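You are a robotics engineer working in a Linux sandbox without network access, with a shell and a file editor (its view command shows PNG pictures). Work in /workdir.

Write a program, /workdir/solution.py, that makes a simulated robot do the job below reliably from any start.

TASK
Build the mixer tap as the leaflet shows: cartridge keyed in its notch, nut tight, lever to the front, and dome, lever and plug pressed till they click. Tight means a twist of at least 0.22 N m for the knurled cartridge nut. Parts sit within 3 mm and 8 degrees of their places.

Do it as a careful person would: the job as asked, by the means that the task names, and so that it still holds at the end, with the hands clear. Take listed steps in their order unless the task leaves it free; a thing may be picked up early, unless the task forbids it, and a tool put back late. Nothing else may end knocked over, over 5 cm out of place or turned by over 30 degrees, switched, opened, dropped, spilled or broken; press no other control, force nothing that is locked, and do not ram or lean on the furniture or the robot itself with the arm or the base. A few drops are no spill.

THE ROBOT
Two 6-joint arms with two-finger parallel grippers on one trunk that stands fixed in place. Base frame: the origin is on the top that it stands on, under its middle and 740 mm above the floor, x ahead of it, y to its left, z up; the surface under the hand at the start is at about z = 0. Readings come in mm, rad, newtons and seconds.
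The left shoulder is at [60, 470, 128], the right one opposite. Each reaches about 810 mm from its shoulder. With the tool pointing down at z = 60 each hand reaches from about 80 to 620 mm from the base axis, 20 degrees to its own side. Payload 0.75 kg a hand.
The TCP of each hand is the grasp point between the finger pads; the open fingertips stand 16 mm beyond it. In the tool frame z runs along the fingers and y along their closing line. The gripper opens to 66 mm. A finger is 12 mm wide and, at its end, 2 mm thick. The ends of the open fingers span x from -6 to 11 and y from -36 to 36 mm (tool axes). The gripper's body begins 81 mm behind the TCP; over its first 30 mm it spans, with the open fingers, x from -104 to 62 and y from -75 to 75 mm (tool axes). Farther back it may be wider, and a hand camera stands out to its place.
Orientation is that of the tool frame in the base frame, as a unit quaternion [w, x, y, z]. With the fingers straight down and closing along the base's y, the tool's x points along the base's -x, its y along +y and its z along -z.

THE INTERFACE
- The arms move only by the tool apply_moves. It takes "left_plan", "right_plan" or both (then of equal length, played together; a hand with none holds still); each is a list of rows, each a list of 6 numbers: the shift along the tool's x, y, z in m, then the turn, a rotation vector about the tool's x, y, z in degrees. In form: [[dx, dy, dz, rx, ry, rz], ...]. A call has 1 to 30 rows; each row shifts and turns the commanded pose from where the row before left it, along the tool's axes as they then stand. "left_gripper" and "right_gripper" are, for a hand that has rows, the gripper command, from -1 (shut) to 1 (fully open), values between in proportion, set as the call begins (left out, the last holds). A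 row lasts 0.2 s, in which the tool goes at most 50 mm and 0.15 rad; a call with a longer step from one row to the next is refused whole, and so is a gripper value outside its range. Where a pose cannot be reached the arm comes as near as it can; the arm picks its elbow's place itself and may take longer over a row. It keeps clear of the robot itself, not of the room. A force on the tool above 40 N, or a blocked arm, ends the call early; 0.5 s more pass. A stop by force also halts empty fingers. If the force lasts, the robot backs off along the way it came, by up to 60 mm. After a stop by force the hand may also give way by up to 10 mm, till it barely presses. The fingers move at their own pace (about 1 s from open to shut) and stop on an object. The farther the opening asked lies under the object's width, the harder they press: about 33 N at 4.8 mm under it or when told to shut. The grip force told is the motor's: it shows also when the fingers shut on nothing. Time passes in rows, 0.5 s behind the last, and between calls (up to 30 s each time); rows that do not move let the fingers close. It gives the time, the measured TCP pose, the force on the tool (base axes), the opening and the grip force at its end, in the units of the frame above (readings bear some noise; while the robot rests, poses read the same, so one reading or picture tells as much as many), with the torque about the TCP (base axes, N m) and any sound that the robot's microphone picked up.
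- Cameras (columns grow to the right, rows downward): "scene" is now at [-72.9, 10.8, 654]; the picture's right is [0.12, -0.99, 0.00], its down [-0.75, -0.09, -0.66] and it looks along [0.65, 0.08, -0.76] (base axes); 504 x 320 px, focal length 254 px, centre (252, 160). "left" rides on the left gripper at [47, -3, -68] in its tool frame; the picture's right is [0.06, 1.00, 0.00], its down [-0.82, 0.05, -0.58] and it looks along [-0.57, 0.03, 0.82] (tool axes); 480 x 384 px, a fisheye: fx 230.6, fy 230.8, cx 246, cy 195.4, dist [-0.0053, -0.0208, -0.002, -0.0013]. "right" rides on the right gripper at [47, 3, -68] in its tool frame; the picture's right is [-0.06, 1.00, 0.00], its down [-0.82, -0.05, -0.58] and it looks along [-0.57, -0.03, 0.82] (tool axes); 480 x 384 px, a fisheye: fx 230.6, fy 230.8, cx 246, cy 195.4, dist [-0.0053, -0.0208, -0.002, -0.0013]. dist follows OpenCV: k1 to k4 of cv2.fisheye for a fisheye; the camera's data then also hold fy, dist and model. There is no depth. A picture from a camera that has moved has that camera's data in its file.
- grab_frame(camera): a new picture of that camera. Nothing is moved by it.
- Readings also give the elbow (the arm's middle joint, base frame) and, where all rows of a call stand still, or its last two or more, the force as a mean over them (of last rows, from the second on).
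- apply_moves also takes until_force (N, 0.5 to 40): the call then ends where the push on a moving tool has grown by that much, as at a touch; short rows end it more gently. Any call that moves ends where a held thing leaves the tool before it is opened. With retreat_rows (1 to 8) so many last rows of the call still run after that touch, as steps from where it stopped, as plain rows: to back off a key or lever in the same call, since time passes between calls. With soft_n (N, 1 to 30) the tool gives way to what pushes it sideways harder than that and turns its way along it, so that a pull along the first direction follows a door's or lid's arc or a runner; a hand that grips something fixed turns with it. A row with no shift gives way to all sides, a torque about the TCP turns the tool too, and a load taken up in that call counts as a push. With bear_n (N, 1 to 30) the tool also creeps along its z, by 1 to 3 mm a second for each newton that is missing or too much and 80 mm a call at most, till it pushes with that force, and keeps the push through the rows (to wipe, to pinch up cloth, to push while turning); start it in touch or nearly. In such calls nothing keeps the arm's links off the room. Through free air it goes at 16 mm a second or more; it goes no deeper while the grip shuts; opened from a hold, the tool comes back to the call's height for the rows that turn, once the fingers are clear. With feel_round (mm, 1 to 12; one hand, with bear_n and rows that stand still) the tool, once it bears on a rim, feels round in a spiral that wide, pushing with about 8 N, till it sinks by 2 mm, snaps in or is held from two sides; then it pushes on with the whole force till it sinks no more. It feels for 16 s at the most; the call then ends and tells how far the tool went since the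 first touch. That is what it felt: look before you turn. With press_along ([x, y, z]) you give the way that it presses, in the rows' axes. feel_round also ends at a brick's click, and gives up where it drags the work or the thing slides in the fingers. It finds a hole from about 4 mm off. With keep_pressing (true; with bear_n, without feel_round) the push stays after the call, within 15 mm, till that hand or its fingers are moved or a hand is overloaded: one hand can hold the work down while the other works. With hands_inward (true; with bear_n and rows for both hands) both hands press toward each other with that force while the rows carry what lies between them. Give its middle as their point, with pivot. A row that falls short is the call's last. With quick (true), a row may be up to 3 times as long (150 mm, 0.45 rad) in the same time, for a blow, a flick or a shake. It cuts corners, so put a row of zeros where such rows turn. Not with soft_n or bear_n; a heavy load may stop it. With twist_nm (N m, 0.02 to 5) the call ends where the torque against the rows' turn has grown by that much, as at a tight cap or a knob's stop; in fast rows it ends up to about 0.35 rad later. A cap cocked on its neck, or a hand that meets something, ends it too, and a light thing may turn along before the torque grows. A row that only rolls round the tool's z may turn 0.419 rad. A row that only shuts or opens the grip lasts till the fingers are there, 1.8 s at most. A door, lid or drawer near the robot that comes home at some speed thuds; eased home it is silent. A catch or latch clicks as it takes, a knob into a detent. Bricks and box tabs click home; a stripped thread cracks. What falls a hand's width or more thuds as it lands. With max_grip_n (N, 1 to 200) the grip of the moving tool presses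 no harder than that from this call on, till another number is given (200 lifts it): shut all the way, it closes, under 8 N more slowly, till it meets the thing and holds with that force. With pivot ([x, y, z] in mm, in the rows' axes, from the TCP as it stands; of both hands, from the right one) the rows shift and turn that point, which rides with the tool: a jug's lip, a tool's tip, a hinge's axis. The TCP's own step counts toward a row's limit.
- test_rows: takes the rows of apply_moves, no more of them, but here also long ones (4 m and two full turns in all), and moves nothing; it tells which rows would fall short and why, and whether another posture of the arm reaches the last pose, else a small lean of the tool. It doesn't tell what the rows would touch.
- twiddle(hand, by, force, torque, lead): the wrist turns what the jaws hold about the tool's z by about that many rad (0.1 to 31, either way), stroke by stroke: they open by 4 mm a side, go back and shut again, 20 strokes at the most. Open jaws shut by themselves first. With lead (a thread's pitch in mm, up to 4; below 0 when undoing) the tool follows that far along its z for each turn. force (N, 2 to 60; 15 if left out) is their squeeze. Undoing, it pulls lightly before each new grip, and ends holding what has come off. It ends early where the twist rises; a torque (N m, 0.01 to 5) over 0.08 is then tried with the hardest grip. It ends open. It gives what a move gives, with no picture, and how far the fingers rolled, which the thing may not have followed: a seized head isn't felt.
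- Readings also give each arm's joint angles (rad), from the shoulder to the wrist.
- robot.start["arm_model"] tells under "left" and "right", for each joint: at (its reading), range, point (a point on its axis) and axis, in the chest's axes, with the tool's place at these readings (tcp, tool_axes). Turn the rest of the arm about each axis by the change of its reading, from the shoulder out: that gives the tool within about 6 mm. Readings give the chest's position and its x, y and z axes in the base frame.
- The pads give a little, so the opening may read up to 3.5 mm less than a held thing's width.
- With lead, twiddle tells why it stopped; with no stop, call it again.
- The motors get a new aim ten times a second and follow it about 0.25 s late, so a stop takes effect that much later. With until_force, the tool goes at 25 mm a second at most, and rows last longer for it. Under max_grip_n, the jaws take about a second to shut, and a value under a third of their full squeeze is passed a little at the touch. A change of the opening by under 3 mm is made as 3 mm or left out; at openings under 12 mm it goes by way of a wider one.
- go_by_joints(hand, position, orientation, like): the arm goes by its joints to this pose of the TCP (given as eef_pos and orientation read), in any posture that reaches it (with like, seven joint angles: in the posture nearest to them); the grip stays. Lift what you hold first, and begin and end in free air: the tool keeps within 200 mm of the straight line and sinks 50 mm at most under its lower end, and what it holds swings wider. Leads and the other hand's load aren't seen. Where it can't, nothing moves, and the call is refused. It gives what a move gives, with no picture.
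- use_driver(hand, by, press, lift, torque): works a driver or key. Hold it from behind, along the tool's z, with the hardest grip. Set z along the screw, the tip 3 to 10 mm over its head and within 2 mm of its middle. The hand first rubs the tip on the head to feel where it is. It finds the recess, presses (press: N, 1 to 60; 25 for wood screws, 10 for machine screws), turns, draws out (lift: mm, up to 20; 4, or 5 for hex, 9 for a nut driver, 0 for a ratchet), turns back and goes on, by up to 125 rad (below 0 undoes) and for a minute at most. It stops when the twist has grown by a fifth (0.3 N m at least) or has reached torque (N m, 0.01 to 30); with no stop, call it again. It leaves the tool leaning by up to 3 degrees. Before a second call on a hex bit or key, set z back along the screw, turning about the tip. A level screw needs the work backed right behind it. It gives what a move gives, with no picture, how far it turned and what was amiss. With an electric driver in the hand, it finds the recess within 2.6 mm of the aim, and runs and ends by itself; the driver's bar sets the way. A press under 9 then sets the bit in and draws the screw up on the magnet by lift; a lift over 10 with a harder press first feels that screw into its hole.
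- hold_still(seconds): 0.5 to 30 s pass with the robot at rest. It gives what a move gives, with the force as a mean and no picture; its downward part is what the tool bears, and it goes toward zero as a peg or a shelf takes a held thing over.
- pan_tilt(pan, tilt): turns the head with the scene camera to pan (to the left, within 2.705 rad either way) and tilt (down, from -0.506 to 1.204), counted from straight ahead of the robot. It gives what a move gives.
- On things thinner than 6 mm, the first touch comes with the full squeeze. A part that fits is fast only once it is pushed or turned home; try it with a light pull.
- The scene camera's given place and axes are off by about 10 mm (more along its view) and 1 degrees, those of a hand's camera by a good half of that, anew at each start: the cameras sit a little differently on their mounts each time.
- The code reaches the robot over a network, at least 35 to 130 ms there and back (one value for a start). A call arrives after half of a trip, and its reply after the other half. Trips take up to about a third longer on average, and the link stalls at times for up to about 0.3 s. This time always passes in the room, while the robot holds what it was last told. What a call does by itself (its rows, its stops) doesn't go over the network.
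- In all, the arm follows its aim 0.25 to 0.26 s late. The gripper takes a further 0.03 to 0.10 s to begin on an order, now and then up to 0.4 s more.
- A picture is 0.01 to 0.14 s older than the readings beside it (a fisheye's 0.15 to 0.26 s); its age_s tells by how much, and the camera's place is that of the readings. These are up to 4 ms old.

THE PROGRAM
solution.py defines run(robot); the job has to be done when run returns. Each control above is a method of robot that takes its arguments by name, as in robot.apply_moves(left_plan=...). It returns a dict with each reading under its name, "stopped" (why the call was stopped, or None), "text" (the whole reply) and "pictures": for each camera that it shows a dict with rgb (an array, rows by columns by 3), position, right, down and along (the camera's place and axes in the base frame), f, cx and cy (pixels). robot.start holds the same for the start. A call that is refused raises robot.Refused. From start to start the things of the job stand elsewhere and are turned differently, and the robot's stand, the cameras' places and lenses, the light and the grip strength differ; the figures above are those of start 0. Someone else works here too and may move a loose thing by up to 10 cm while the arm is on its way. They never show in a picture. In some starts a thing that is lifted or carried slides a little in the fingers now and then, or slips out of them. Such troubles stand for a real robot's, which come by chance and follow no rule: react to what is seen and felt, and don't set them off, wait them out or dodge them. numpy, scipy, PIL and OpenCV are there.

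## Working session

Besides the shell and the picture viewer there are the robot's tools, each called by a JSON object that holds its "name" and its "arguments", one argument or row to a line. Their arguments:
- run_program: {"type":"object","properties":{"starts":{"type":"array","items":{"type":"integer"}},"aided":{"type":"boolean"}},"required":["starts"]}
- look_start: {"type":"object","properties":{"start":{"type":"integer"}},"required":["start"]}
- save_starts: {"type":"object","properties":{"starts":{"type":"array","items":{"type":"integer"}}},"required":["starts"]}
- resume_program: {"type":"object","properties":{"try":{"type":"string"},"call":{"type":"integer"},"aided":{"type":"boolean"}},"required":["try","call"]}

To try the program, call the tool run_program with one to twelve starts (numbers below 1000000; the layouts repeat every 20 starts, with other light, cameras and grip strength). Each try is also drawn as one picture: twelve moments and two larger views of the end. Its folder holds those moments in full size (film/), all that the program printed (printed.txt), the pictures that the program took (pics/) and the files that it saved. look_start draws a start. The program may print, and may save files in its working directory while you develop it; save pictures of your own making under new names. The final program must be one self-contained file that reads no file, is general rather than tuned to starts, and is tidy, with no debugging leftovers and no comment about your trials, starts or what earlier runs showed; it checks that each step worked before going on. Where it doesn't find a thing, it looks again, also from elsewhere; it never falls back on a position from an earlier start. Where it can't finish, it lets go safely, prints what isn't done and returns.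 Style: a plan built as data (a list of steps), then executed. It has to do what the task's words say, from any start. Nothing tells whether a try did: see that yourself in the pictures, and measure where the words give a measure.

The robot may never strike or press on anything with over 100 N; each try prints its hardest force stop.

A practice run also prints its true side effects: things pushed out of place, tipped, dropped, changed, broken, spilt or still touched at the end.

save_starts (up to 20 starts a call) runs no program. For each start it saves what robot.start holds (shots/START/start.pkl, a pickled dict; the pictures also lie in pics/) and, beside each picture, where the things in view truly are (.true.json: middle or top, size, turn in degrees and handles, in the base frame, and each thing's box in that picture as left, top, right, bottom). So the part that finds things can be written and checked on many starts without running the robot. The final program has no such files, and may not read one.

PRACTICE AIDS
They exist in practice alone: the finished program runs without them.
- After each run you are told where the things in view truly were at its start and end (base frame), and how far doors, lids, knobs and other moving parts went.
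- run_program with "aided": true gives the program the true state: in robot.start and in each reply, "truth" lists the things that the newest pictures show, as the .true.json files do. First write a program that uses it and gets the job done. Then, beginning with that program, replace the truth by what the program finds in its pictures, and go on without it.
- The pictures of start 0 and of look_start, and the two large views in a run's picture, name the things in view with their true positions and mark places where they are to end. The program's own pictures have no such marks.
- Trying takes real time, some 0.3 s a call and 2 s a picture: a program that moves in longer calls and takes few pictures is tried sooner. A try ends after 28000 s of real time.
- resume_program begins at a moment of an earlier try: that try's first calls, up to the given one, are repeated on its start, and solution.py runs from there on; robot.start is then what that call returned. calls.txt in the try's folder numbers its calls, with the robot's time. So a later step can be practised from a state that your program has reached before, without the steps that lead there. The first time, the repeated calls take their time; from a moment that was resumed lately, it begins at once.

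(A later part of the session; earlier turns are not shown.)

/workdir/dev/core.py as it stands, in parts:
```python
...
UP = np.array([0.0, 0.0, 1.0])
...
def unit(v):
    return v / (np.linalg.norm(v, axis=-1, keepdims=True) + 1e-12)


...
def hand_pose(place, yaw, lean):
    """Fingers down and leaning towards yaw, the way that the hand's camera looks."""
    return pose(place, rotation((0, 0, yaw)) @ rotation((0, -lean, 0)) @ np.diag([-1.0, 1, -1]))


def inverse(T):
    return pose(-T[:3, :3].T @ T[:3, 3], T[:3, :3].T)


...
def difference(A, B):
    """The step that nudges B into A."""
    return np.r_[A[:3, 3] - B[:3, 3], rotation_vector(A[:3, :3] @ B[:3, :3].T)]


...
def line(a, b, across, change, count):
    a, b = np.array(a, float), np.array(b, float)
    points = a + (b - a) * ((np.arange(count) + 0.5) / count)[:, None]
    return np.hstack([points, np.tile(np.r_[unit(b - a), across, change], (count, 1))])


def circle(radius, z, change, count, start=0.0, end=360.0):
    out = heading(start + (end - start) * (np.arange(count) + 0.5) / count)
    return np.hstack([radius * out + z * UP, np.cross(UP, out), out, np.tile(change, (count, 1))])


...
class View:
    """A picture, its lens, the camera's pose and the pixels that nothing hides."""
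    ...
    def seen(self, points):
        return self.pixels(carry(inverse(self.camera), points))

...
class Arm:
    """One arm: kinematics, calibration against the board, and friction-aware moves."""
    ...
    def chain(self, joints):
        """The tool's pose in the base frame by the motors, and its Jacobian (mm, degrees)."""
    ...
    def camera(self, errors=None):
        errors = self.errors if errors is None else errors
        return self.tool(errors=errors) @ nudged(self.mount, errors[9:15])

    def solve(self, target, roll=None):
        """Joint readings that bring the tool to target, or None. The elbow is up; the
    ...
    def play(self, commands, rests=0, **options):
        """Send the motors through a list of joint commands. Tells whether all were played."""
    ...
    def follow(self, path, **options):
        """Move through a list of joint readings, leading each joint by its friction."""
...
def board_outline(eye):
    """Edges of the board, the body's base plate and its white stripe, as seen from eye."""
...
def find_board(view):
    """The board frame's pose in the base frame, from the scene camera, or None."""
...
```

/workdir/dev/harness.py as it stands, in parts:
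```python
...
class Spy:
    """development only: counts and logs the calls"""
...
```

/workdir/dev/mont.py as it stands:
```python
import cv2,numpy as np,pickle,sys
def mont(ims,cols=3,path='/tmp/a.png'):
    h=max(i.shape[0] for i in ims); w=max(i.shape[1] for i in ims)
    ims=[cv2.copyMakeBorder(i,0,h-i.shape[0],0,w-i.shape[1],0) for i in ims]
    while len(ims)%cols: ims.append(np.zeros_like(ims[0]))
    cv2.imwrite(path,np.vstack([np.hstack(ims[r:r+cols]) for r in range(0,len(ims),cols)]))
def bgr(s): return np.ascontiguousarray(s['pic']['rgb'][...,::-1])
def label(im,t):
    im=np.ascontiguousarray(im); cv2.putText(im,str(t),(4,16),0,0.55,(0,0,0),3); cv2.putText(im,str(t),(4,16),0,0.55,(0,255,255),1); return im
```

```bash
cd /workdir; cat runs/007_start0/log.txt | cut -c1-260; tail -3 runs/007_start0/calls.txt
```

```text
[1 0s] 1 start (126, np.float64(0.85)) moved [ 0.59 24.01  1.97  0.07  0.61  1.97] err [-0.98 -0.37  0.27  0.44  0.54  1.04 -3.09 19.28 -0.1 ] [-0.    0.02 -0.01 -0.01  0.    0.  ]
[2 0s] 2 start (141, np.float64(0.87)) moved [ 5.81 20.5   0.11 -2.22 -0.75  2.94] err [ 1.09  0.24 -0.41 -2.08  1.32 -2.41  9.64 21.93  0.38] [ 0.01  0.02  0.02 -0.01 -0.    0.01]
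[3 4s] transit [-20. 300. 260.] [ 2.05 -2.34 -2.56  0.84  0.65 -0.13]
[4 7s] transit [ -20. -300.  260.] [ 2.38  1.34 -1.11 -0.61  0.42  0.06]
[5 8s] transit [-20. 200. 240.] [ 0.2   0.55  2.9  -0.48 -0.03  0.17]
[6 8s] 3 home (156, np.float64(0.81)) moved [-0.42  0.55 -0.17 -0.08 -0.01 -0.05] err [-1.06 -0.46  0.42  0.45  0.4   0.94 -3.64 19.29  0.05] [-0.04  0.05  0.02 -0.01  0.01 -0.02]
[7 10s] transit [ 40. 150. 200.] [ 0.66  1.42 -1.91 -0.08  0.11 -0.06]
[8 10s] 4 over (118, np.float64(0.75)) moved [ 0.14  0.81 -0.24 -0.06  0.05  0.01] err [-1.05 -0.41  0.43  0.47  0.3   0.94 -3.68 20.28  0.26] [-0.06  0.15 -0.04  0.    0.03 -0.03]
[9 13s] transit [-10.  30. 190.] [ 1.72 -1.47  1.89 -0.6   0.1   0.35]
[10 13s] 5 body (104, np.float64(0.65)) moved [ 1.01 -0.57  0.15  0.22  0.27  0.04] err [-1.12 -0.3   0.27  0.47  0.62  0.88 -3.18 19.63  0.23] [-0.01  0.01 -0.02  0.04  0.05  0.02]
[16 19s] go [-10.  30. 190.] miss [-0.13  0.42 -0.47  0.01 -0.22 -0.08] calls 6 lag [[-5.0, -20.0, -10.0, 3.0, -5.0, -6.0], [-1.0, 14.0, 1.0, 7.0, 0.0, -1.0]]
[21 24s] go [-10.  30. 180.] miss [ 0.05  0.25 -0.09  0.09 -0.    0.04] calls 5 lag [[-5.0, -20.0, -10.0, 1.0, -6.0, -6.0], [1.0, 14.0, 0.0, 7.0, 2.0, 2.0]]
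[24 27s] go [-10.  30. 175.] miss [ 0.26 -0.19 -0.15  0.08 -0.28  0.03] calls 3 lag [[-4.0, -20.0, -10.0, -2.0, -5.0, -3.0], [2.0, 13.0, 0.0, 5.0, 1.0, 5.0]]
[30 32s] go [ -7.  30. 175.] miss [-0.35  0.17 -0.95  0.12  0.02  0.04] calls 6 lag [[-4.0, -21.0, -12.0, 2.0, -1.0, -4.0], [2.0, 14.0, -0.0, 7.0, 5.0, 5.0]]
[36 38s] go [ -7.  32. 175.] miss [ 0.44 -0.62 -0.05  0.16 -0.22 -0.13] calls 6 lag [[-3.0, -21.0, -12.0, 4.0, -4.0, -5.0], [3.0, 15.0, 3.0, 10.0, 4.0, 2.0]]
[38 40s] go [ -9.  32. 172.] miss [ 0.17 -0.05  0.14 -0.08 -0.07 -0.15] calls 2 lag [[-4.0, -21.0, -11.0, 4.0, 0.0, -8.0], [1.0, 16.0, -1.0, 10.0, 5.0, -1.0]]
[44 46s] go [ -9.  30. 169.] miss [-0.25  0.87  0.38 -0.04 -0.02  0.08] calls 6 lag [[-3.0, -22.0, -8.0, 3.0, -4.0, -4.0], [2.0, 12.0, 3.0, 9.0, 5.0, 1.0]]
[46 48s] go [ -9.  30. 171.] miss [ 0.2  -0.31 -0.09 -0.13 -0.03 -0.28] calls 2 lag [[-4.0, -24.0, -4.0, 6.0, -9.0, -8.0], [2.0, 12.0, 7.0, 11.0, -0.0, -4.0]]
[52 54s] go [-10.  30. 171.] miss [-0.48  0.73 -1.    0.28 -0.07  0.06] calls 6 lag [[-4.0, -22.0, -12.0, 5.0, -7.0, -8.0], [0.0, 16.0, -2.0, 9.0, 2.0, -3.0]]
[58 59s] go [-10.  31. 171.] miss [-0.45  0.8  -0.86 -0.06 -0.04  0.15] calls 6 lag [[-2.0, -23.0, -3.0, 1.0, -3.0, -9.0], [2.0, 10.0, 7.0, 8.0, 3.0, -1.0]]
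[64 65s] go [-10.  31. 170.] miss [-0.38  1.27  0.2  -0.12  0.02  0.07] calls 6 lag [[-5.0, -27.0, 2.0, 7.0, -8.0, -9.0], [-0.0, 12.0, 13.0, 10.0, 1.0, -4.0]]
[65 65s] 6 body (93, np.float64(0.61)) moved [ 0.4  -0.2   0.23  0.03  0.07  0.03] err [-1.15 -0.3   0.21  0.51  0.74  0.85 -2.93 19.34  0.06] [ 0.03 -0.02  0.07  0.05  0.06  0.03]
[66 68s] transit [-20. 200. 240.] [ 2.39 -1.42 -1.82  0.77 -0.09  0.34]
[68 71s] transit [100. 150. 150.] [ 0.21  0.45 -1.56  0.16 -0.12  0.15]
[69 71s] 7 up (50, np.float64(0.59)) moved [-1.13  0.2  -0.22 -0.09 -0.05 -0.14] err [-1.16 -0.47  0.56  0.42  0.51  0.78 -3.32 18.45  0.48] [-0.28 -0.11 -0.04 -0.04  0.07 -0.04]
[70 72s] go [100. 150. 130.] miss [ 1.12  0.27  0.12  0.2  -0.29  0.05] calls 1 lag [[-2.0, -12.0, -5.0, -10.0, -7.0, -1.0], [2.0, 15.0, 5.0, -4.0, 3.0, 7.0]]
[71 72s] 8 measure (34, np.float64(0.59)) moved [ 0.19 -0.12  0.02 -0.05 -0.02  0.02] err [-1.13 -0.47  0.5   0.42  0.55  0.82 -3.08 18.62  0.19] [-0.21 -0.15 -0.03 -0.07  0.05 -0.03]
[73 76s] transit [ 90. 130. 150.] [-0.55  0.31  0.13  0.05  0.18 -0.12]
[74 76s] 9 up (39, np.float64(0.44)) moved [ 0.67 -0.49 -0.07 -0.02 -0.09  0.09] err [-1.05 -0.49  0.34  0.39  0.78  0.88 -2.46 18.52 -0.6 ] [-0.   -0.17 -0.06 -0.07  0.01 -0.03]
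[75 78s] go [ 90. 130. 100.] miss [-0.03  0.3   0.57 -0.25 -0.06 -0.11] calls 1 lag [[-2.0, -21.0, -10.0, -3.0, -10.0, -4.0], [2.0, 11.0, 9.0, 1.0, -0.0, 1.0]]
[76 78s] 10 measure (43, np.float64(0.6)) moved [ 0.48 -0.22 -0.07 -0.01  0.03  0.04] err [-1.01 -0.48  0.26  0.41  0.85  0.91 -2.03 18.68 -0.92] [ 0.1  -0.19 -0.14 -0.06  0.03 -0.03]
[78 82s] transit [ 90. 200. 150.] [ 1.24  2.19  0.39  0.18 -0.28  0.5 ]
[79 82s] 11 up (40, np.float64(0.65)) moved [-0.11  0.2   0.    0.09 -0.01 -0.03] err [-1.04 -0.5   0.31  0.41  0.83  0.88 -2.12 18.51 -0.79] [ 0.06 -0.09 -0.09 -0.    0.02 -0.03]
[80 84s] go [ 90. 200. 100.] miss [-0.91 -1.48 -0.72 -0.09  0.06  0.03] calls 1 lag [[-5.0, -17.0, -9.0, -9.0, -2.0, 4.0], [2.0, 15.0, 9.0, -3.0, 3.0, 13.0]]
[81 84s] 12 measure (42, np.float64(0.71)) moved [-0.09  0.17  0.05  0.06  0.   -0.  ] err [-1.06 -0.5   0.34  0.42  0.82  0.86 -2.15 18.41 -0.59] [ 0.04 -0.02 -0.03  0.03  0.01 -0.03]
[83 87s] transit [ 95. 250. 150.] [ 0.99 -1.29  0.05  0.17 -0.08 -0.37]
[84 87s] 13 up (29, np.float64(0.59)) moved [ 0.16 -0.18  0.2  -0.04 -0.02  0.01] err [-1.03 -0.43  0.28  0.42  0.81  0.88 -2.12 18.75 -0.41] [ 0.08 -0.09  0.04  0.   -0.02 -0.02]
[85 89s] go [ 95. 250. 100.] miss [ 0.61 -1.35 -0.39  0.21  0.12 -0.12] calls 1 lag [[-5.0, -11.0, -11.0, -5.0, -4.0, -14.0], [2.0, 20.0, -1.0, -1.0, 5.0, -9.0]]
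[86 89s] 14 measure (30, np.float64(0.57)) moved [-0.01  0.19 -0.02  0.02 -0.01  0.06] err [-1.04 -0.43  0.28  0.46  0.82  0.87 -2.06 18.76 -0.38] [ 0.05  0.05  0.07  0.01 -0.02  0.01]
[88 94s] transit [140. 200. 170.] [-1.99 -1.31  2.89 -0.07 -0.57  0.14]
[89 94s] 15 up (63, np.float64(0.86)) moved [ 0.33  0.38 -0.9   0.05 -0.2   0.01] err [-1.02 -0.27  0.12  0.47  0.73  0.89 -2.48 19.82 -0.35] [ 0.34  0.05 -0.24  0.05 -0.15  0.03]
[90 95s] go [140. 200. 170.] miss [-0.1  -0.16  5.29 -0.25 -0.74  0.12] calls 1 lag [[0.0, -28.0, -3.0, -7.0, -5.0, 0.0], [6.0, 8.0, 7.0, -3.0, 0.0, 8.0]]
[91 95s] 16 measure (64, np.float64(0.82)) moved [ 0.12 -0.06  0.05 -0.05 -0.03 -0.05] err [-1.   -0.29  0.14  0.49  0.73  0.88 -2.23 19.86 -0.42] [ 0.39 -0.01 -0.23  0.02 -0.17  0.01]
[93 99s] transit [-60. 200. 150.] [-0.22  0.77 -3.35  0.84  0.65  0.07]
[94 99s] 17 up (77, np.float64(0.7)) moved [ 0.41  0.6  -0.38  0.08  0.17  0.11] err [-0.95 -0.44  0.3   0.57  0.74  0.94 -1.19 19.59 -0.79] [ 0.11  0.15 -0.3   0.07 -0.    0.05]
[95 101s] go [-60. 200. 120.] miss [-0.8  -0.22 -1.27  0.48  0.21 -0.44] calls 1 lag [[-3.0, -20.0, -4.0, 2.0, -8.0, -5.0], [1.0, 11.0, 6.0, 5.0, 0.0, 4.0]]
[96 101s] 18 measure (79, np.float64(0.71)) moved [ 0.14  0.05  0.02 -0.05 -0.03  0.03] err [-0.93 -0.47  0.32  0.57  0.76  0.96 -1.   19.53 -0.87] [ 0.13  0.14 -0.2   0.03 -0.02  0.07]
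[98 104s] transit [-85. 190. 150.] [-0.51  0.31 -0.21 -0.06  0.15 -0.27]
[99 104s] 19 up (108, np.float64(0.7)) moved [-0.43  0.14  0.02 -0.05 -0.03 -0.1 ] err [-0.93 -0.43  0.29  0.56  0.75  0.93 -1.19 19.72 -0.85] [-0.05  0.11 -0.18 -0.   -0.04 -0.  ]
[100 107s] go [-85. 190.  55.] miss [-1.3  -0.94 -1.   -0.2   0.49 -0.1 ] calls 1 lag [[-6.0, -15.0, -5.0, 9.0, -16.0, -11.0], [1.0, 10.0, 5.0, 12.0, -6.0, -7.0]]
[101 107s] 20 measure (81, np.float64(0.73)) moved [-0.36  0.28  0.11  0.02  0.03  0.07] err [-0.9  -0.38  0.28  0.59  0.71  0.95 -1.15 20.03 -0.56] [-0.22  0.25 -0.11  0.   -0.03  0.05]
[103 112s] transit [-20. 300. 260.] [-1.1   1.75  1.4   0.81 -0.19  0.45]
[104 114s] transit [ -20. -200.  240.] [-0.05  1.52  0.11 -0.03 -0.03 -0.08]
[105 114s] 21 home (171, np.float64(0.89)) moved [-0.72 -2.27 -1.22  0.08 -0.05 -0.07] err [ 1.63 -0.28  0.49 -2.03  0.83 -1.82 13.03 19.84  0.79] [-0.04 -0.05  0.02 -0.03  0.01 -0.  ]
[106 116s] transit [  40. -150.  200.] [-2.64 -2.72  1.56  0.35  0.03 -0.08]
[107 116s] 22 over (131, np.float64(0.85)) moved [ 0.42 -0.24  0.31  0.03  0.03 -0.02] err [ 1.5  -0.35  0.58 -1.99  0.83 -1.93 13.   20.42  0.92] [ 0.01 -0.09  0.08 -0.03 -0.   -0.01]
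[108 118s] transit [-10. -30. 190.] [ 0.75 -0.64 -5.79 -0.47  0.6  -0.12]
[109 118s] 23 body (111, np.float64(0.71)) moved [ 1.25 -0.37  0.05 -0.17  0.33  0.06] err [ 1.43 -0.31  0.57 -1.98  1.06 -2.02 13.83 20.82  1.18] [ 0.03 -0.12  0.02 -0.05  0.05  0.  ]
[115 124s] go [-10. -30. 190.] miss [ 0.03 -0.56 -0.83 -0.09  0.16  0.13] calls 6 lag [[-7.0, -30.0, -3.0, 2.0, -8.0, -12.0], [-1.0, 7.0, 9.0, 9.0, -0.0, -3.0]]
[119 128s] go [-10. -30. 180.] miss [ 0.38  0.02  0.19  0.04 -0.01 -0.08] calls 4 lag [[-4.0, -30.0, -3.0, 1.0, -7.0, -7.0], [1.0, 8.0, 8.0, 6.0, 3.0, -2.0]]
[123 132s] go [-10. -30. 175.] miss [-0.06  0.26  0.31  0.01 -0.16 -0.49] calls 4 lag [[-2.0, -30.0, -8.0, 0.0, -4.0, -8.0], [2.0, 11.0, 2.0, 3.0, 2.0, 1.0]]
[127 136s] go [ -7. -30. 175.] miss [-0.19 -0.04 -0.47 -0.23  0.03 -0.1 ] calls 4 lag [[-2.0, -26.0, -9.0, -1.0, -4.0, -4.0], [2.0, 12.0, 4.0, 4.0, 5.0, 3.0]]
[133 142s] go [ -7. -28. 175.] miss [-1.2   1.5  -0.82  0.21 -0.11  0.14] calls 6 lag [[-1.0, -26.0, -6.0, -1.0, -8.0, -5.0], [3.0, 11.0, 6.0, 5.0, 3.0, 0.0]]
[138 146s] go [ -9. -28. 172.] miss [-0.    0.26  0.41  0.14 -0.02 -0.1 ] calls 5 lag [[-2.0, -27.0, -5.0, 3.0, -7.0, -4.0], [2.0, 10.0, 5.0, 6.0, 0.0, 1.0]]
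[142 150s] go [ -9. -30. 169.] miss [-0.08  0.04  0.21  0.07  0.07 -0.25] calls 4 lag [[-5.0, -24.0, -10.0, 3.0, -2.0, -6.0], [2.0, 13.0, 2.0, 9.0, 3.0, -2.0]]
[147 155s] go [ -9. -30. 171.] miss [ 0.12  0.04  0.4   0.19  0.18 -0.13] calls 5 lag [[-8.0, -24.0, -12.0, 4.0, 1.0, -5.0], [-2.0, 14.0, 9.0, 11.0, 7.0, -1.0]]
[153 161s] go [-10. -30. 171.] miss [-0.1   0.21  1.2   0.21 -0.08  0.06] calls 6 lag [[-8.0, -26.0, -14.0, 4.0, -3.0, -5.0], [-0.0, 13.0, 1.0, 7.0, 5.0, 2.0]]
[157 165s] go [-10. -29. 171.] miss [ 0.01  0.24  0.45  0.02 -0.13  0.06] calls 4 lag [[-5.0, -30.0, -5.0, -1.0, -8.0, -4.0], [3.0, 9.0, 8.0, 5.0, 3.0, 4.0]]
[163 170s] go [-10. -29. 170.] miss [-0.37 -0.09 -0.34 -0.13  0.18  0.07] calls 6 lag [[-5.0, -34.0, -5.0, 3.0, -3.0, -6.0], [1.0, 7.0, 10.0, 10.0, 2.0, 0.0]]
[164 170s] 24 body (106, np.float64(0.69)) moved [0.52 0.04 0.24 0.08 0.1  0.02] err [ 1.38 -0.36  0.57 -1.91  1.17 -2.08 14.17 21.21  0.93] [ 0.07 -0.03  0.13 -0.    0.07  0.02]
[165 173s] transit [ -20. -200.  240.] [ 1.36  1.94 -4.16 -0.9   0.15  0.1 ]
[166 174s] unreachable [120. -90. 150.]
[168 177s] transit [115. -75. 150.] [ 1.63 -0.89 -0.19 -0.28 -0.24  0.19]
[169 177s] 25 up (52, np.float64(0.67)) moved [-0.34 -0.22 -0.3  -0.09  0.05 -0.07] err [ 1.29 -0.27  0.55 -1.82  1.11 -2.16 13.48 21.06  1.31] [-0.15 -0.09  0.02 -0.04  0.07 -0.02]
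[170 179s] go [115. -75. 100.] miss [-0.17  0.97 -1.33 -0.12 -0.21 -0.15] calls 1 lag [[-3.0, -17.0, -7.0, -9.0, -4.0, -3.0], [1.0, 13.0, 3.0, -3.0, 5.0, 6.0]]
[171 179s] 26 measure (28, np.float64(0.45)) moved [ 0.42  0.28  0.17  0.1  -0.02 -0.02] err [ 1.36 -0.31  0.46 -1.82  1.21 -2.09 14.15 20.9   0.74] [ 0.03 -0.02  0.08  0.02  0.03 -0.01]
[173 183s] transit [110. -75. 150.] [-1.08  0.03 -3.22 -0.31  0.29  0.28]
[174 183s] 27 up (31, np.float64(0.45)) moved [ 0.25  0.26 -0.11  0.06 -0.02 -0.15] err [ 1.41 -0.27  0.32 -1.76  1.33 -2.03 14.59 20.58  0.29] [ 0.01 -0.02  0.04  0.04  0.02 -0.03]
[175 186s] go [110. -75.  70.] miss [ 0.65 -0.62  0.7  -0.1  -0.17 -0.18] calls 1 lag [[-3.0, -28.0, -8.0, -3.0, -3.0, -5.0], [2.0, 13.0, 7.0, 3.0, 3.0, 2.0]]
[176 186s] 28 measure (30, np.float64(0.53)) moved [-0.08 -0.06 -0.21  0.04  0.03  0.  ] err [ 1.43 -0.23  0.28 -1.74  1.29 -2.01 14.68 20.21  0.37] [-0.02 -0.01 -0.08  0.05  0.02 -0.03]
[178 190s] transit [ 110. -110.  150.] [ 0.57  0.13 -0.96 -0.5  -0.14  0.27]
[179 190s] 29 up (36, np.float64(0.6)) moved [ 0.2   0.46  0.13  0.07 -0.14  0.2 ] err [ 1.58 -0.22  0.25 -1.87  1.3  -1.9  15.3  19.99  0.38] [ 0.25  0.11  0.02  0.03 -0.07  0.05]
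[180 192s] go [ 110. -110.  110.] miss [-1.78  0.9   0.71  0.4   0.12  0.32] calls 1 lag [[-3.0, -25.0, -8.0, -0.0, -10.0, -8.0], [2.0, 7.0, 11.0, 4.0, 0.0, -3.0]]
[181 192s] 30 measure (36, np.float64(0.6)) moved [-0.02  0.2  -0.    0.04  0.    0.03] err [ 1.62 -0.22  0.23 -1.91  1.31 -1.86 15.51 19.89  0.26] [ 0.23  0.14 -0.03  0.04 -0.05  0.05]
[183 199s] transit [  55. -180.  150.] [-0.01 -0.13 -3.62 -0.45  0.1  -0.2 ]
[184 199s] 31 up (131, np.float64(0.74)) moved [-0.68 -0.38 -0.34 -0.13 -0.01  0.01] err [ 1.57 -0.3   0.27 -2.    1.31 -1.88 14.85 20.19 -0.27] [-0.03 -0.08 -0.24 -0.02 -0.02  0.05]
[185 201s] go [  55. -180.  110.] miss [ 1.53  1.65 -1.33 -0.26  0.02 -0.36] calls 1 lag [[-2.0, -22.0, -10.0, -4.0, -3.0, -3.0], [3.0, 18.0, 0.0, 2.0, 2.0, 6.0]]
[186 201s] 32 measure (115, np.float64(0.7)) moved [-0.06 -0.3   0.07  0.02 -0.03 -0.03] err [ 1.55 -0.3   0.27 -2.    1.29 -1.88 14.73 20.08 -0.22] [-0.   -0.17 -0.15 -0.01 -0.03  0.03]
[188 205s] transit [  55. -190.  150.] [-0.65 -0.56 -2.94 -0.36 -0.04 -0.41]
[189 205s] 33 up (112, np.float64(0.62)) moved [0.31 0.04 0.24 0.   0.01 0.07] err [ 1.55 -0.23  0.17 -2.    1.33 -1.91 14.54 19.83 -0.25] [ 0.03 -0.08 -0.02 -0.01 -0.02  0.05]
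[190 208s] go [  55. -190.   70.] miss [ 0.64 -0.83  2.85  0.41 -0.51 -0.03] calls 1 lag [[2.0, -20.0, -8.0, -0.0, -11.0, -9.0], [6.0, 9.0, 13.0, 6.0, -2.0, -0.0]]
[191 208s] 34 measure (46, np.float64(0.38)) moved [ 0.07 -0.12  0.24 -0.09 -0.06 -0.02] err [ 1.54 -0.21  0.15 -2.    1.3  -1.92 14.4  19.66 -0.14] [ 0.08 -0.09  0.04 -0.06 -0.05  0.04]
[193 217s] transit [  55. -200.  150.] [ 1.07 -3.1  -2.35 -0.41  0.03 -0.48]
[194 217s] 35 up (47, np.float64(0.67)) moved [ 0.07 -0.03  0.22  0.   -0.05 -0.07] err [ 1.53 -0.17  0.1  -2.01  1.33 -1.93 14.22 19.54 -0.06] [ 0.12 -0.18  0.22 -0.05 -0.07 -0.02]
[195 218s] go [  55. -200.  120.] miss [ 0.68  1.38  1.1  -0.08 -0.24 -0.28] calls 1 lag [[-2.0, -16.0, -6.0, -5.0, 0.0, -4.0], [1.0, 17.0, 4.0, 2.0, 5.0, 5.0]]
[196 218s] 36 measure (52, np.float64(0.73)) moved [-0.05  0.23 -0.11 -0.01  0.01  0.03] err [ 1.52 -0.16  0.08 -2.02  1.33 -1.94 14.13 19.59 -0.08] [ 0.1  -0.03  0.09 -0.05 -0.05  0.01]
[198 222s] transit [  45. -244.  150.] [ 2.05  0.52 -0.81 -0.19 -0.2  -0.  ]
[199 222s] 37 up (51, np.float64(0.66)) moved [ 0.06  0.19  0.17  0.04 -0.05  0.03] err [ 1.53 -0.1   0.04 -2.03  1.32 -1.92 14.01 19.4   0.09] [ 0.17  0.12  0.15 -0.01 -0.08  0.03]
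[200 225s] go [  45. -244.   45.] miss [-2.15 -0.5  -0.82 -0.3   0.08  0.14] calls 1 lag [[-5.0, -12.0, -9.0, -3.0, 1.0, -6.0], [1.0, 16.0, 5.0, 1.0, 6.0, 3.0]]
[201 225s] 38 measure (31, np.float64(0.92)) moved [-0.09  0.04 -0.38  0.    0.1  -0.02] err [ 1.52 -0.13  0.06 -2.03  1.32 -1.93 14.04 19.51 -0.04] [ 0.02  0.13 -0.26 -0.01  0.02  0.01]
[203 230s] transit [  45. -244.  150.] [-1.11  0.7   0.79  0.07  0.02 -0.21]
[204 230s] 39 up (61, np.float64(0.83)) moved [ 0.24 -0.06 -0.17 -0.06 -0.07 -0.01] err [ 1.56 -0.14  0.07 -2.03  1.32 -1.88 14.36 19.33 -0.12] [ 0.18  0.02 -0.28 -0.05 -0.04 -0.  ]
[205 232s] go [  45. -244.  120.] miss [ 0.14  0.35  0.72 -0.17 -0.19  0.17] calls 1 lag [[-2.0, -14.0, -11.0, -5.0, 3.0, 1.0], [5.0, 14.0, 3.0, -0.0, 8.0, 7.0]]
[206 232s] 40 measure (60, np.float64(0.89)) moved [ 0.03  0.15 -0.3  -0.02  0.01  0.05] err [ 1.58 -0.17  0.1  -2.02  1.32 -1.86 14.57 19.37 -0.26] [ 0.16  0.14 -0.49 -0.06 -0.04  0.04]
[208 236s] transit [ -20. -300.  260.] [ 0.87  1.43 -2.61  0.04  0.14  0.18]
206 231.7 s grab_frame
207 234.1 s apply_moves
208 235.6 s apply_moves
```

```bash
cd /workdir; cat > solution.py <<'E'
import sys; sys.path.insert(0,'/workdir/dev')
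from core import *
from harness import *
def run(robot):
    robot=Spy(robot)
    B=find_board(View(robot.start['pictures']['scene']))
    A={}
    for h in('left','right'):
        a=A[h]=Arm(robot,h);a.from_base=inverse(B)
    L,R=A['left'],A['right']
    L.follow([L.solve(hand_pose((-20,300,260),0,0),0)])
    a=R
    a.follow([a.solve(hand_pose((-10,-30,190),60,10),0)])
    D=[]
    def rec(tag): D.append((tag,a.command.copy(),a.joints.copy(),{k:v for k,v in a.reply.items() if k not in('pictures','truth','text')}))
    c0=a.command.copy(); amp=np.array([1,2,1.5,1,1,1])*1e-3
    for k in list(range(0,14))+list(range(14,-14,-1))+list(range(-14,14)):
        a.play([c0+amp*k*np.array([1,1,1,1,1,1])],rests=1); rec('stair')
    for k in (-20,20,-20,20):
        a.play([c0+amp*k],rests=0); rec('jump')
        for _ in range(5): a.play([],rests=1); rec('rest')
    for k in (-15,15,-15,15,-12,12,-10,10):
        a.play([c0+amp*k],rests=1); rec('flip')
    pickle.dump(D,open('D.pkl','wb'))
E
```

```text
(no output)
```

{"name": "run_program", "arguments": {
  "starts": [0]
}}

```text
start 0: the program ran to its end; ended at 102 s after 104 calls; force stops 0; side effects: none; picture: runs/008_start0/film.png
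truly, at the start (base frame, mm): black base ring middle [245.0, 145.0, 26.0], turned -90.0 degrees; white slide ring middle [245.0, 240.0, 23.0], turned -90.0 degrees; white slide ring middle [330.0, 200.0, 23.0], turned -90.0 degrees; swivel spout middle [420.0, 187.0, 60.0], turned 90.0 degrees; blue tap cartridge middle [244.0, -116.0, 47.0], turned -55.0 degrees; knurled cartridge nut middle [245.0, -210.0, 22.0], turned -90.0 degrees; chrome dome middle [330.0, -125.0, 35.0], turned -90.0 degrees; tap lever middle [420.0, -93.0, 37.0], turned 0.0 degrees; red lever plug middle [341.0, -234.0, 19.0], turned -95.0 degrees; tap body middle [275.0, 10.0, 68.0], turned -90.0 degrees; tap parts board middle [330.0, 10.0, 28.0], turned -90.0 degrees; mixer tap leaflet middle [619.0, -17.0, 133.0], turned -78.0 degrees; folded blue t-shirt middle [391.0, -447.0, 29.0], turned -89.0 degrees; blue work t-shirt middle [378.0, 479.0, 54.0], its own corners (two of the hem, then the upper outer ends) [[467.0, 449.0, 2.0], [418.0, 468.0, 1.0], [481.0, 540.0, 16.0], [451.0, 522.0, 5.0]], the middle of its top edge [349.0, 484.0, 98.0], 10% lying open; folded blue t-shirt middle [397.0, -443.0, 9.0], turned -91.0 degrees
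truly, at the end (base frame, mm): black base ring middle [245.0, 145.0, 26.0], turned -90.0 degrees; white slide ring middle [245.0, 240.0, 23.0], turned -90.0 degrees; white slide ring middle [330.0, 200.0, 23.0], turned -90.0 degrees; swivel spout middle [420.0, 187.0, 60.0], turned 90.0 degrees; blue tap cartridge middle [244.0, -116.0, 47.0], turned -55.0 degrees; knurled cartridge nut middle [245.0, -210.0, 22.0], turned -90.0 degrees; chrome dome middle [330.0, -125.0, 35.0], turned -90.0 degrees; tap lever middle [420.0, -93.0, 37.0], turned 0.0 degrees; red lever plug middle [341.0, -234.0, 19.0], turned -95.0 degrees; tap body middle [275.0, 10.0, 68.0], turned -90.0 degrees; tap parts board middle [330.0, 10.0, 28.0], turned -90.0 degrees; blue work t-shirt middle [378.0, 479.0, 54.0], its own corners (two of the hem, then the upper outer ends) [[467.0, 449.0, 2.0], [418.0, 468.0, 1.0], [481.0, 540.0, 16.0], [451.0, 522.0, 5.0]], the middle of its top edge [349.0, 484.0, 98.0], 10% lying open; mixer tap leaflet middle [619.0, -17.0, 133.0], turned -78.0 degrees
```

```bash
cd /workdir; cat > dev/plot.py <<'E'
import cv2,numpy as np
def plot(series,w=900,h=220,title='',ylim=None):
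    im=np.full((h,w,3),255,np.uint8)
    xs=np.concatenate([np.asarray(s[0],float) for s in series]);ys=np.concatenate([np.asarray(s[1],float) for s in series])
    x0,x1=xs.min(),xs.max();y0,y1=ylim or (ys.min(),ys.max());y1+=1e-9;x1+=1e-9
    f=lambda x,y:(int(40+(x-x0)/(x1-x0)*(w-50)),int(h-15-(y-y0)/(y1-y0)*(h-30)))
    for y in np.linspace(y0,y1,6):
        cv2.line(im,f(x0,y),f(x1,y),(225,225,225));cv2.putText(im,f'{y:.1f}',(0,f(x0,y)[1]+3),0,.35,(0,0,0))
    for x in np.linspace(x0,x1,9): cv2.putText(im,f'{x:.1f}',(f(x,y0)[0]-10,h-2),0,.35,(0,0,0))
    for s,c in zip(series,[(200,0,0),(0,0,200),(0,150,0),(0,120,200),(150,0,150),(0,0,0)]*9):
        P=[f(x,y) for x,y in zip(*s)]
        for a,b in zip(P,P[1:]): cv2.line(im,a,b,c,1,cv2.LINE_AA)
        for a in P: cv2.circle(im,a,2,c,-1)
    cv2.putText(im,title,(60,12),0,.45,(0,0,0))
    return im
E
cd dev; python3 - <<'E'
from plot import *;from mont import *
D=pickle.load(open('../runs/008_start0/D.pkl','rb'))
C=np.array([d[1] for d in D]);Q=np.array([d[2] for d in D]);n=np.arange(len(D))
ims=[]
for j in range(6):
    ims+=[plot([(n,(C[:,j]-C[0,j])*1e3),(n,(Q[:,j]-C[0,j])*1e3)],title=f'joint {j} cmd/q',w=800,h=200),plot([(n,(C[:,j]-Q[:,j])*1e3)],title='lag',w=800,h=200)]
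mont(ims,2)
E
```

```text
(no output)
```

View /tmp/a.png

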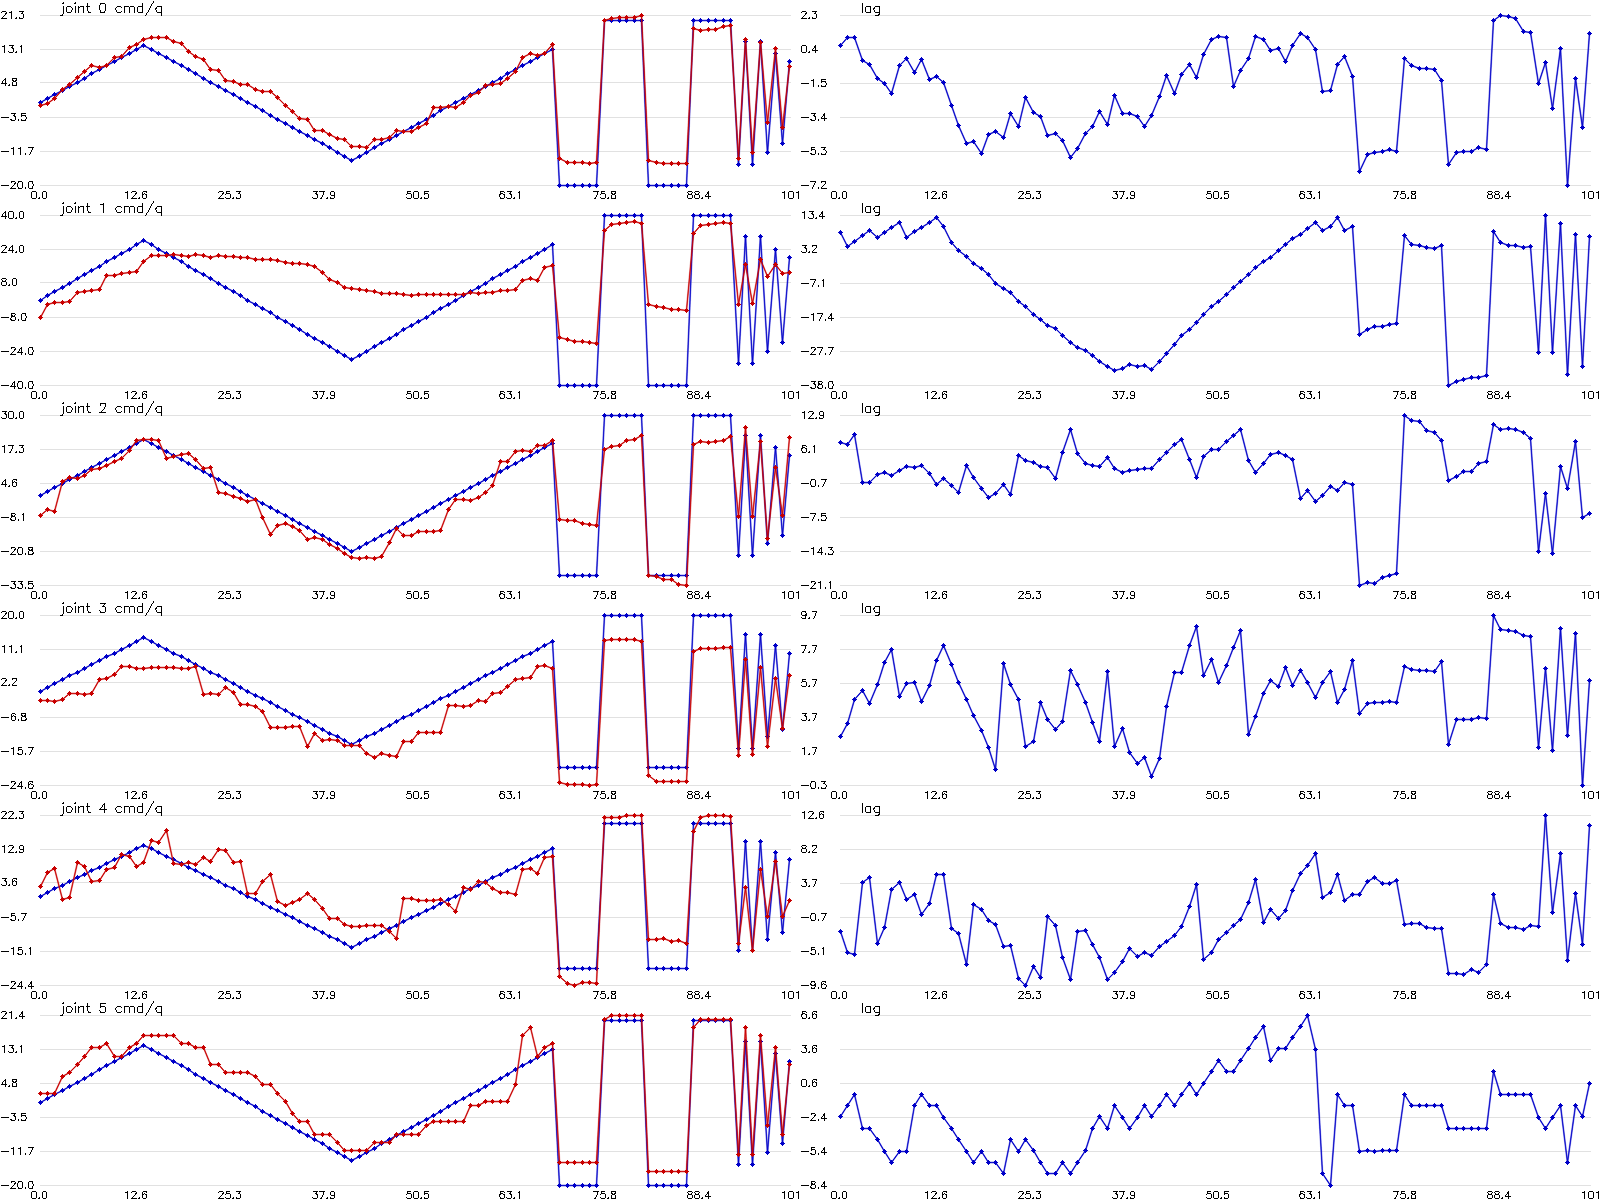

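```bash
cd /workdir/dev; python3 - <<'E'
from plot import *;from mont import *
from core import *
np.set_printoptions(precision=2,suppress=True,linewidth=200)
class R: pass
r=R();r.start=pickle.load(open('../shots/0/start.pkl','rb'));a=Arm(r,'right')
D=pickle.load(open('../runs/008_start0/D.pkl','rb'))
n=np.arange(len(D))
T0=a.chain(D[0][1])[0]
rad=unit((T0[:3,3]-[60,-470,0])*[1,1,0]);M=np.array([rad,np.cross(UP,rad),UP])
f=lambda q:(lambda d:np.r_[M@d[:3],M@d[3:]])(difference(a.chain(q)[0],T0))
C=np.array([f(d[1]) for d in D]);Q=np.array([f(d[2]) for d in D])
ims=[]
for j in range(6):
    ims+=[plot([(n,C[:,j]),(n,Q[:,j])],title='radial tangent up rr rt rz'.split()[j],w=800,h=200),plot([(n,(C[:,j]-Q[:,j]))],title='lag',w=800,h=200)]
mont(ims,2)
print(D[0][2],a.chain(D[0][2])[1])
E
```

```text
[ 1.17  0.44  1.09 -0.02  1.44  0.1 ] [[-472.16   23.17  -73.51 -181.88  -76.96    0.07]
 [ 207.     54.12 -171.69   78.04 -181.35    0.  ]
 [   0.   -515.52 -333.26   -4.45  -33.39    0.01]
 [   0.    -52.67  -52.67   22.54  -52.64    4.96]
 [   0.     22.55   22.55   52.64   22.58    8.29]
 [  57.3     0.      0.      1.94   -1.31  -56.48]]
```

View /tmp/a.png

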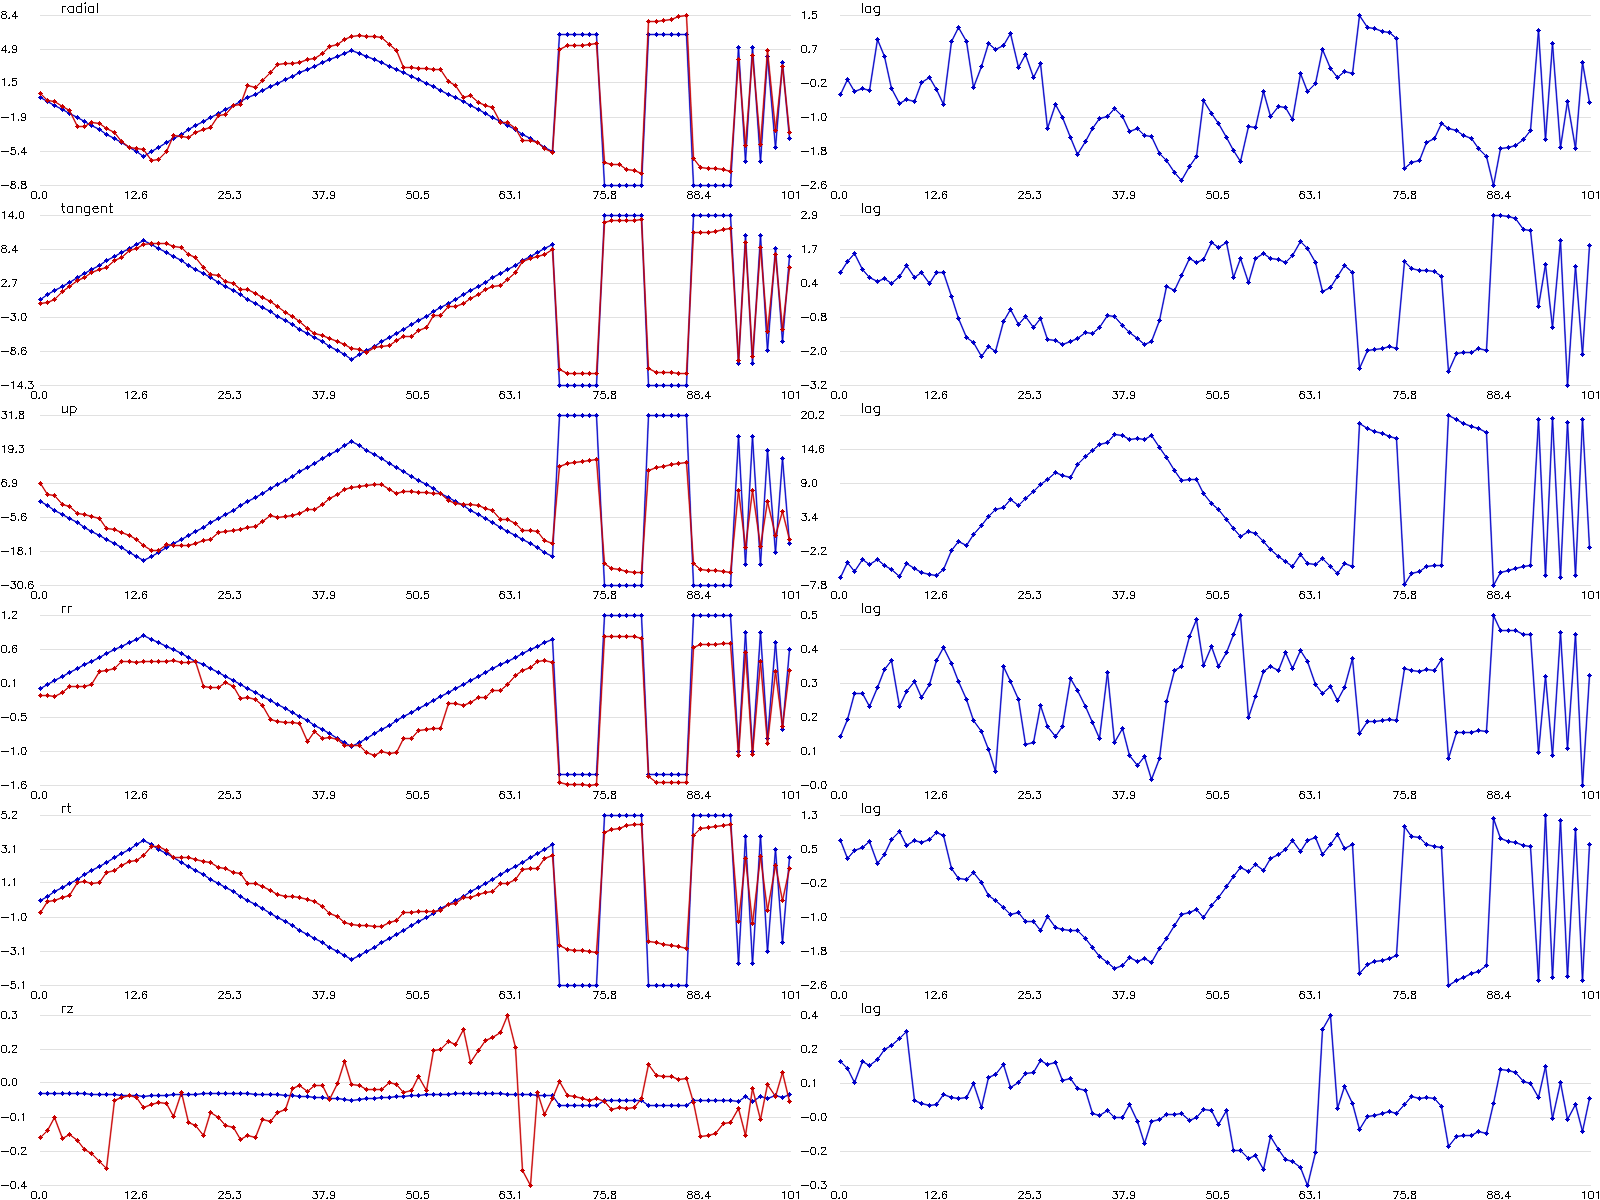

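```bash
cd /workdir/dev; cat > vv.py <<'E'
from core import *
from mont import *
import glob,os
np.set_printoptions(precision=2,suppress=True,linewidth=200)
def load(run,k):
    d=glob.glob(f'/workdir/runs/{run}*')[0] if not os.path.isdir(str(run)) else run
    return pickle.load(open(f'{d}/v{k:03d}.pkl','rb'))
def loadall(run):
    d=glob.glob(f'/workdir/runs/{run}*')[0]
    return {int(f[-7:-4]):pickle.load(open(f,'rb')) for f in sorted(glob.glob(d+'/v*.pkl'))}
def img(s): return np.ascontiguousarray(s['pic']['rgb'][...,::-1])
def samp(s,P):
    u=s['view'].seen(P).astype(np.float32); return cv2.remap(img(s),u[...,0],u[...,1],cv2.INTER_CUBIC)
def plane(s,o,e,f,s0,s1,z0,z1,sc=6):
    a,z=np.meshgrid(np.arange(s0,s1,1/sc),np.arange(z1,z0,-1/sc))
    im=samp(s,np.array(o)+a[...,None]*np.array(e)+z[...,None]*np.array(f))
    for zz in range(int(np.ceil(z0/5))*5,int(z1),5):
        y=int((z1-zz)*sc);cv2.line(im,(0,y),(8 if zz%10 else 16,y),(0,255,0));cv2.line(im,(im.shape[1]-8,y),(im.shape[1],y),(0,255,0))
        if zz%10==0:cv2.putText(im,str(zz),(0,y-2),0,.4,(0,0,255))
    for ss in range(int(np.ceil(s0/5))*5,int(s1),5):
        x=int((ss-s0)*sc);cv2.line(im,(x,0),(x,6 if ss%10 else 12),(0,255,0))
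        if ss%10==0:cv2.putText(im,str(ss),(x-8,24),0,.35,(0,0,255))
    return im
def side(s,xy,z0,z1,r,sc=6):
    p=s['view'].camera[:3,3];d=unit(np.array([xy[0]-p[0],xy[1]-p[1],0]))
    return plane(s,[*xy,0],[d[1],-d[0],0],UP,-r,r,z0,z1,sc)
def top(s,xy,z,r,sc=6,ry=None): return plane(s,[*xy,z],[0,-1,0],[1,0,0],-(ry or r),ry or r,-r,r,sc)
def over(s,outs,scale=2,box=None,col=((0,255,0),(255,0,255),(0,255,255),(255,255,0)),mask=False,view=None,flip=True):
    v=view or s['view'];im=img(s)
    if mask is not False:
        m=v.clear if mask is True else mask
        im=im.copy();im[...,0]=np.where(m>0,im[...,0],im[...,0]//2+100)
    im=cv2.resize(im,None,fx=scale,fy=scale,interpolation=cv2.INTER_CUBIC)
    for o,c in zip(outs,col*9):
        for u in (v.seen(o[:,:3])+.5)*scale-.5:
            if np.abs(u).max()<5000: cv2.circle(im,tuple((u*16).astype(int)),14,c,-1,cv2.LINE_AA,4)
    if box is not None:
        if len(box)==2: u=v.seen(np.array(box[0],float)).astype(int);box=[u[0]-box[1],u[1]-box[1],u[0]+box[1],u[1]+box[1]]
        im=im[max(0,box[1])*scale:max(1,box[3])*scale,max(0,box[0])*scale:max(1,box[2])*scale]
    return np.ascontiguousarray(im[::-1,::-1]) if flip else im
E
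python3 - <<'E'
from vv import *
S=loadall('007')
ks=[k for k,s in S.items() if s['tag']=='measure']+[6]
mont([label(over(S[k],[board_outline(S[k]['view'].camera[:3,3])],1,mask=True),k) for k in ks],4)
E
```

```text
(no output)
```

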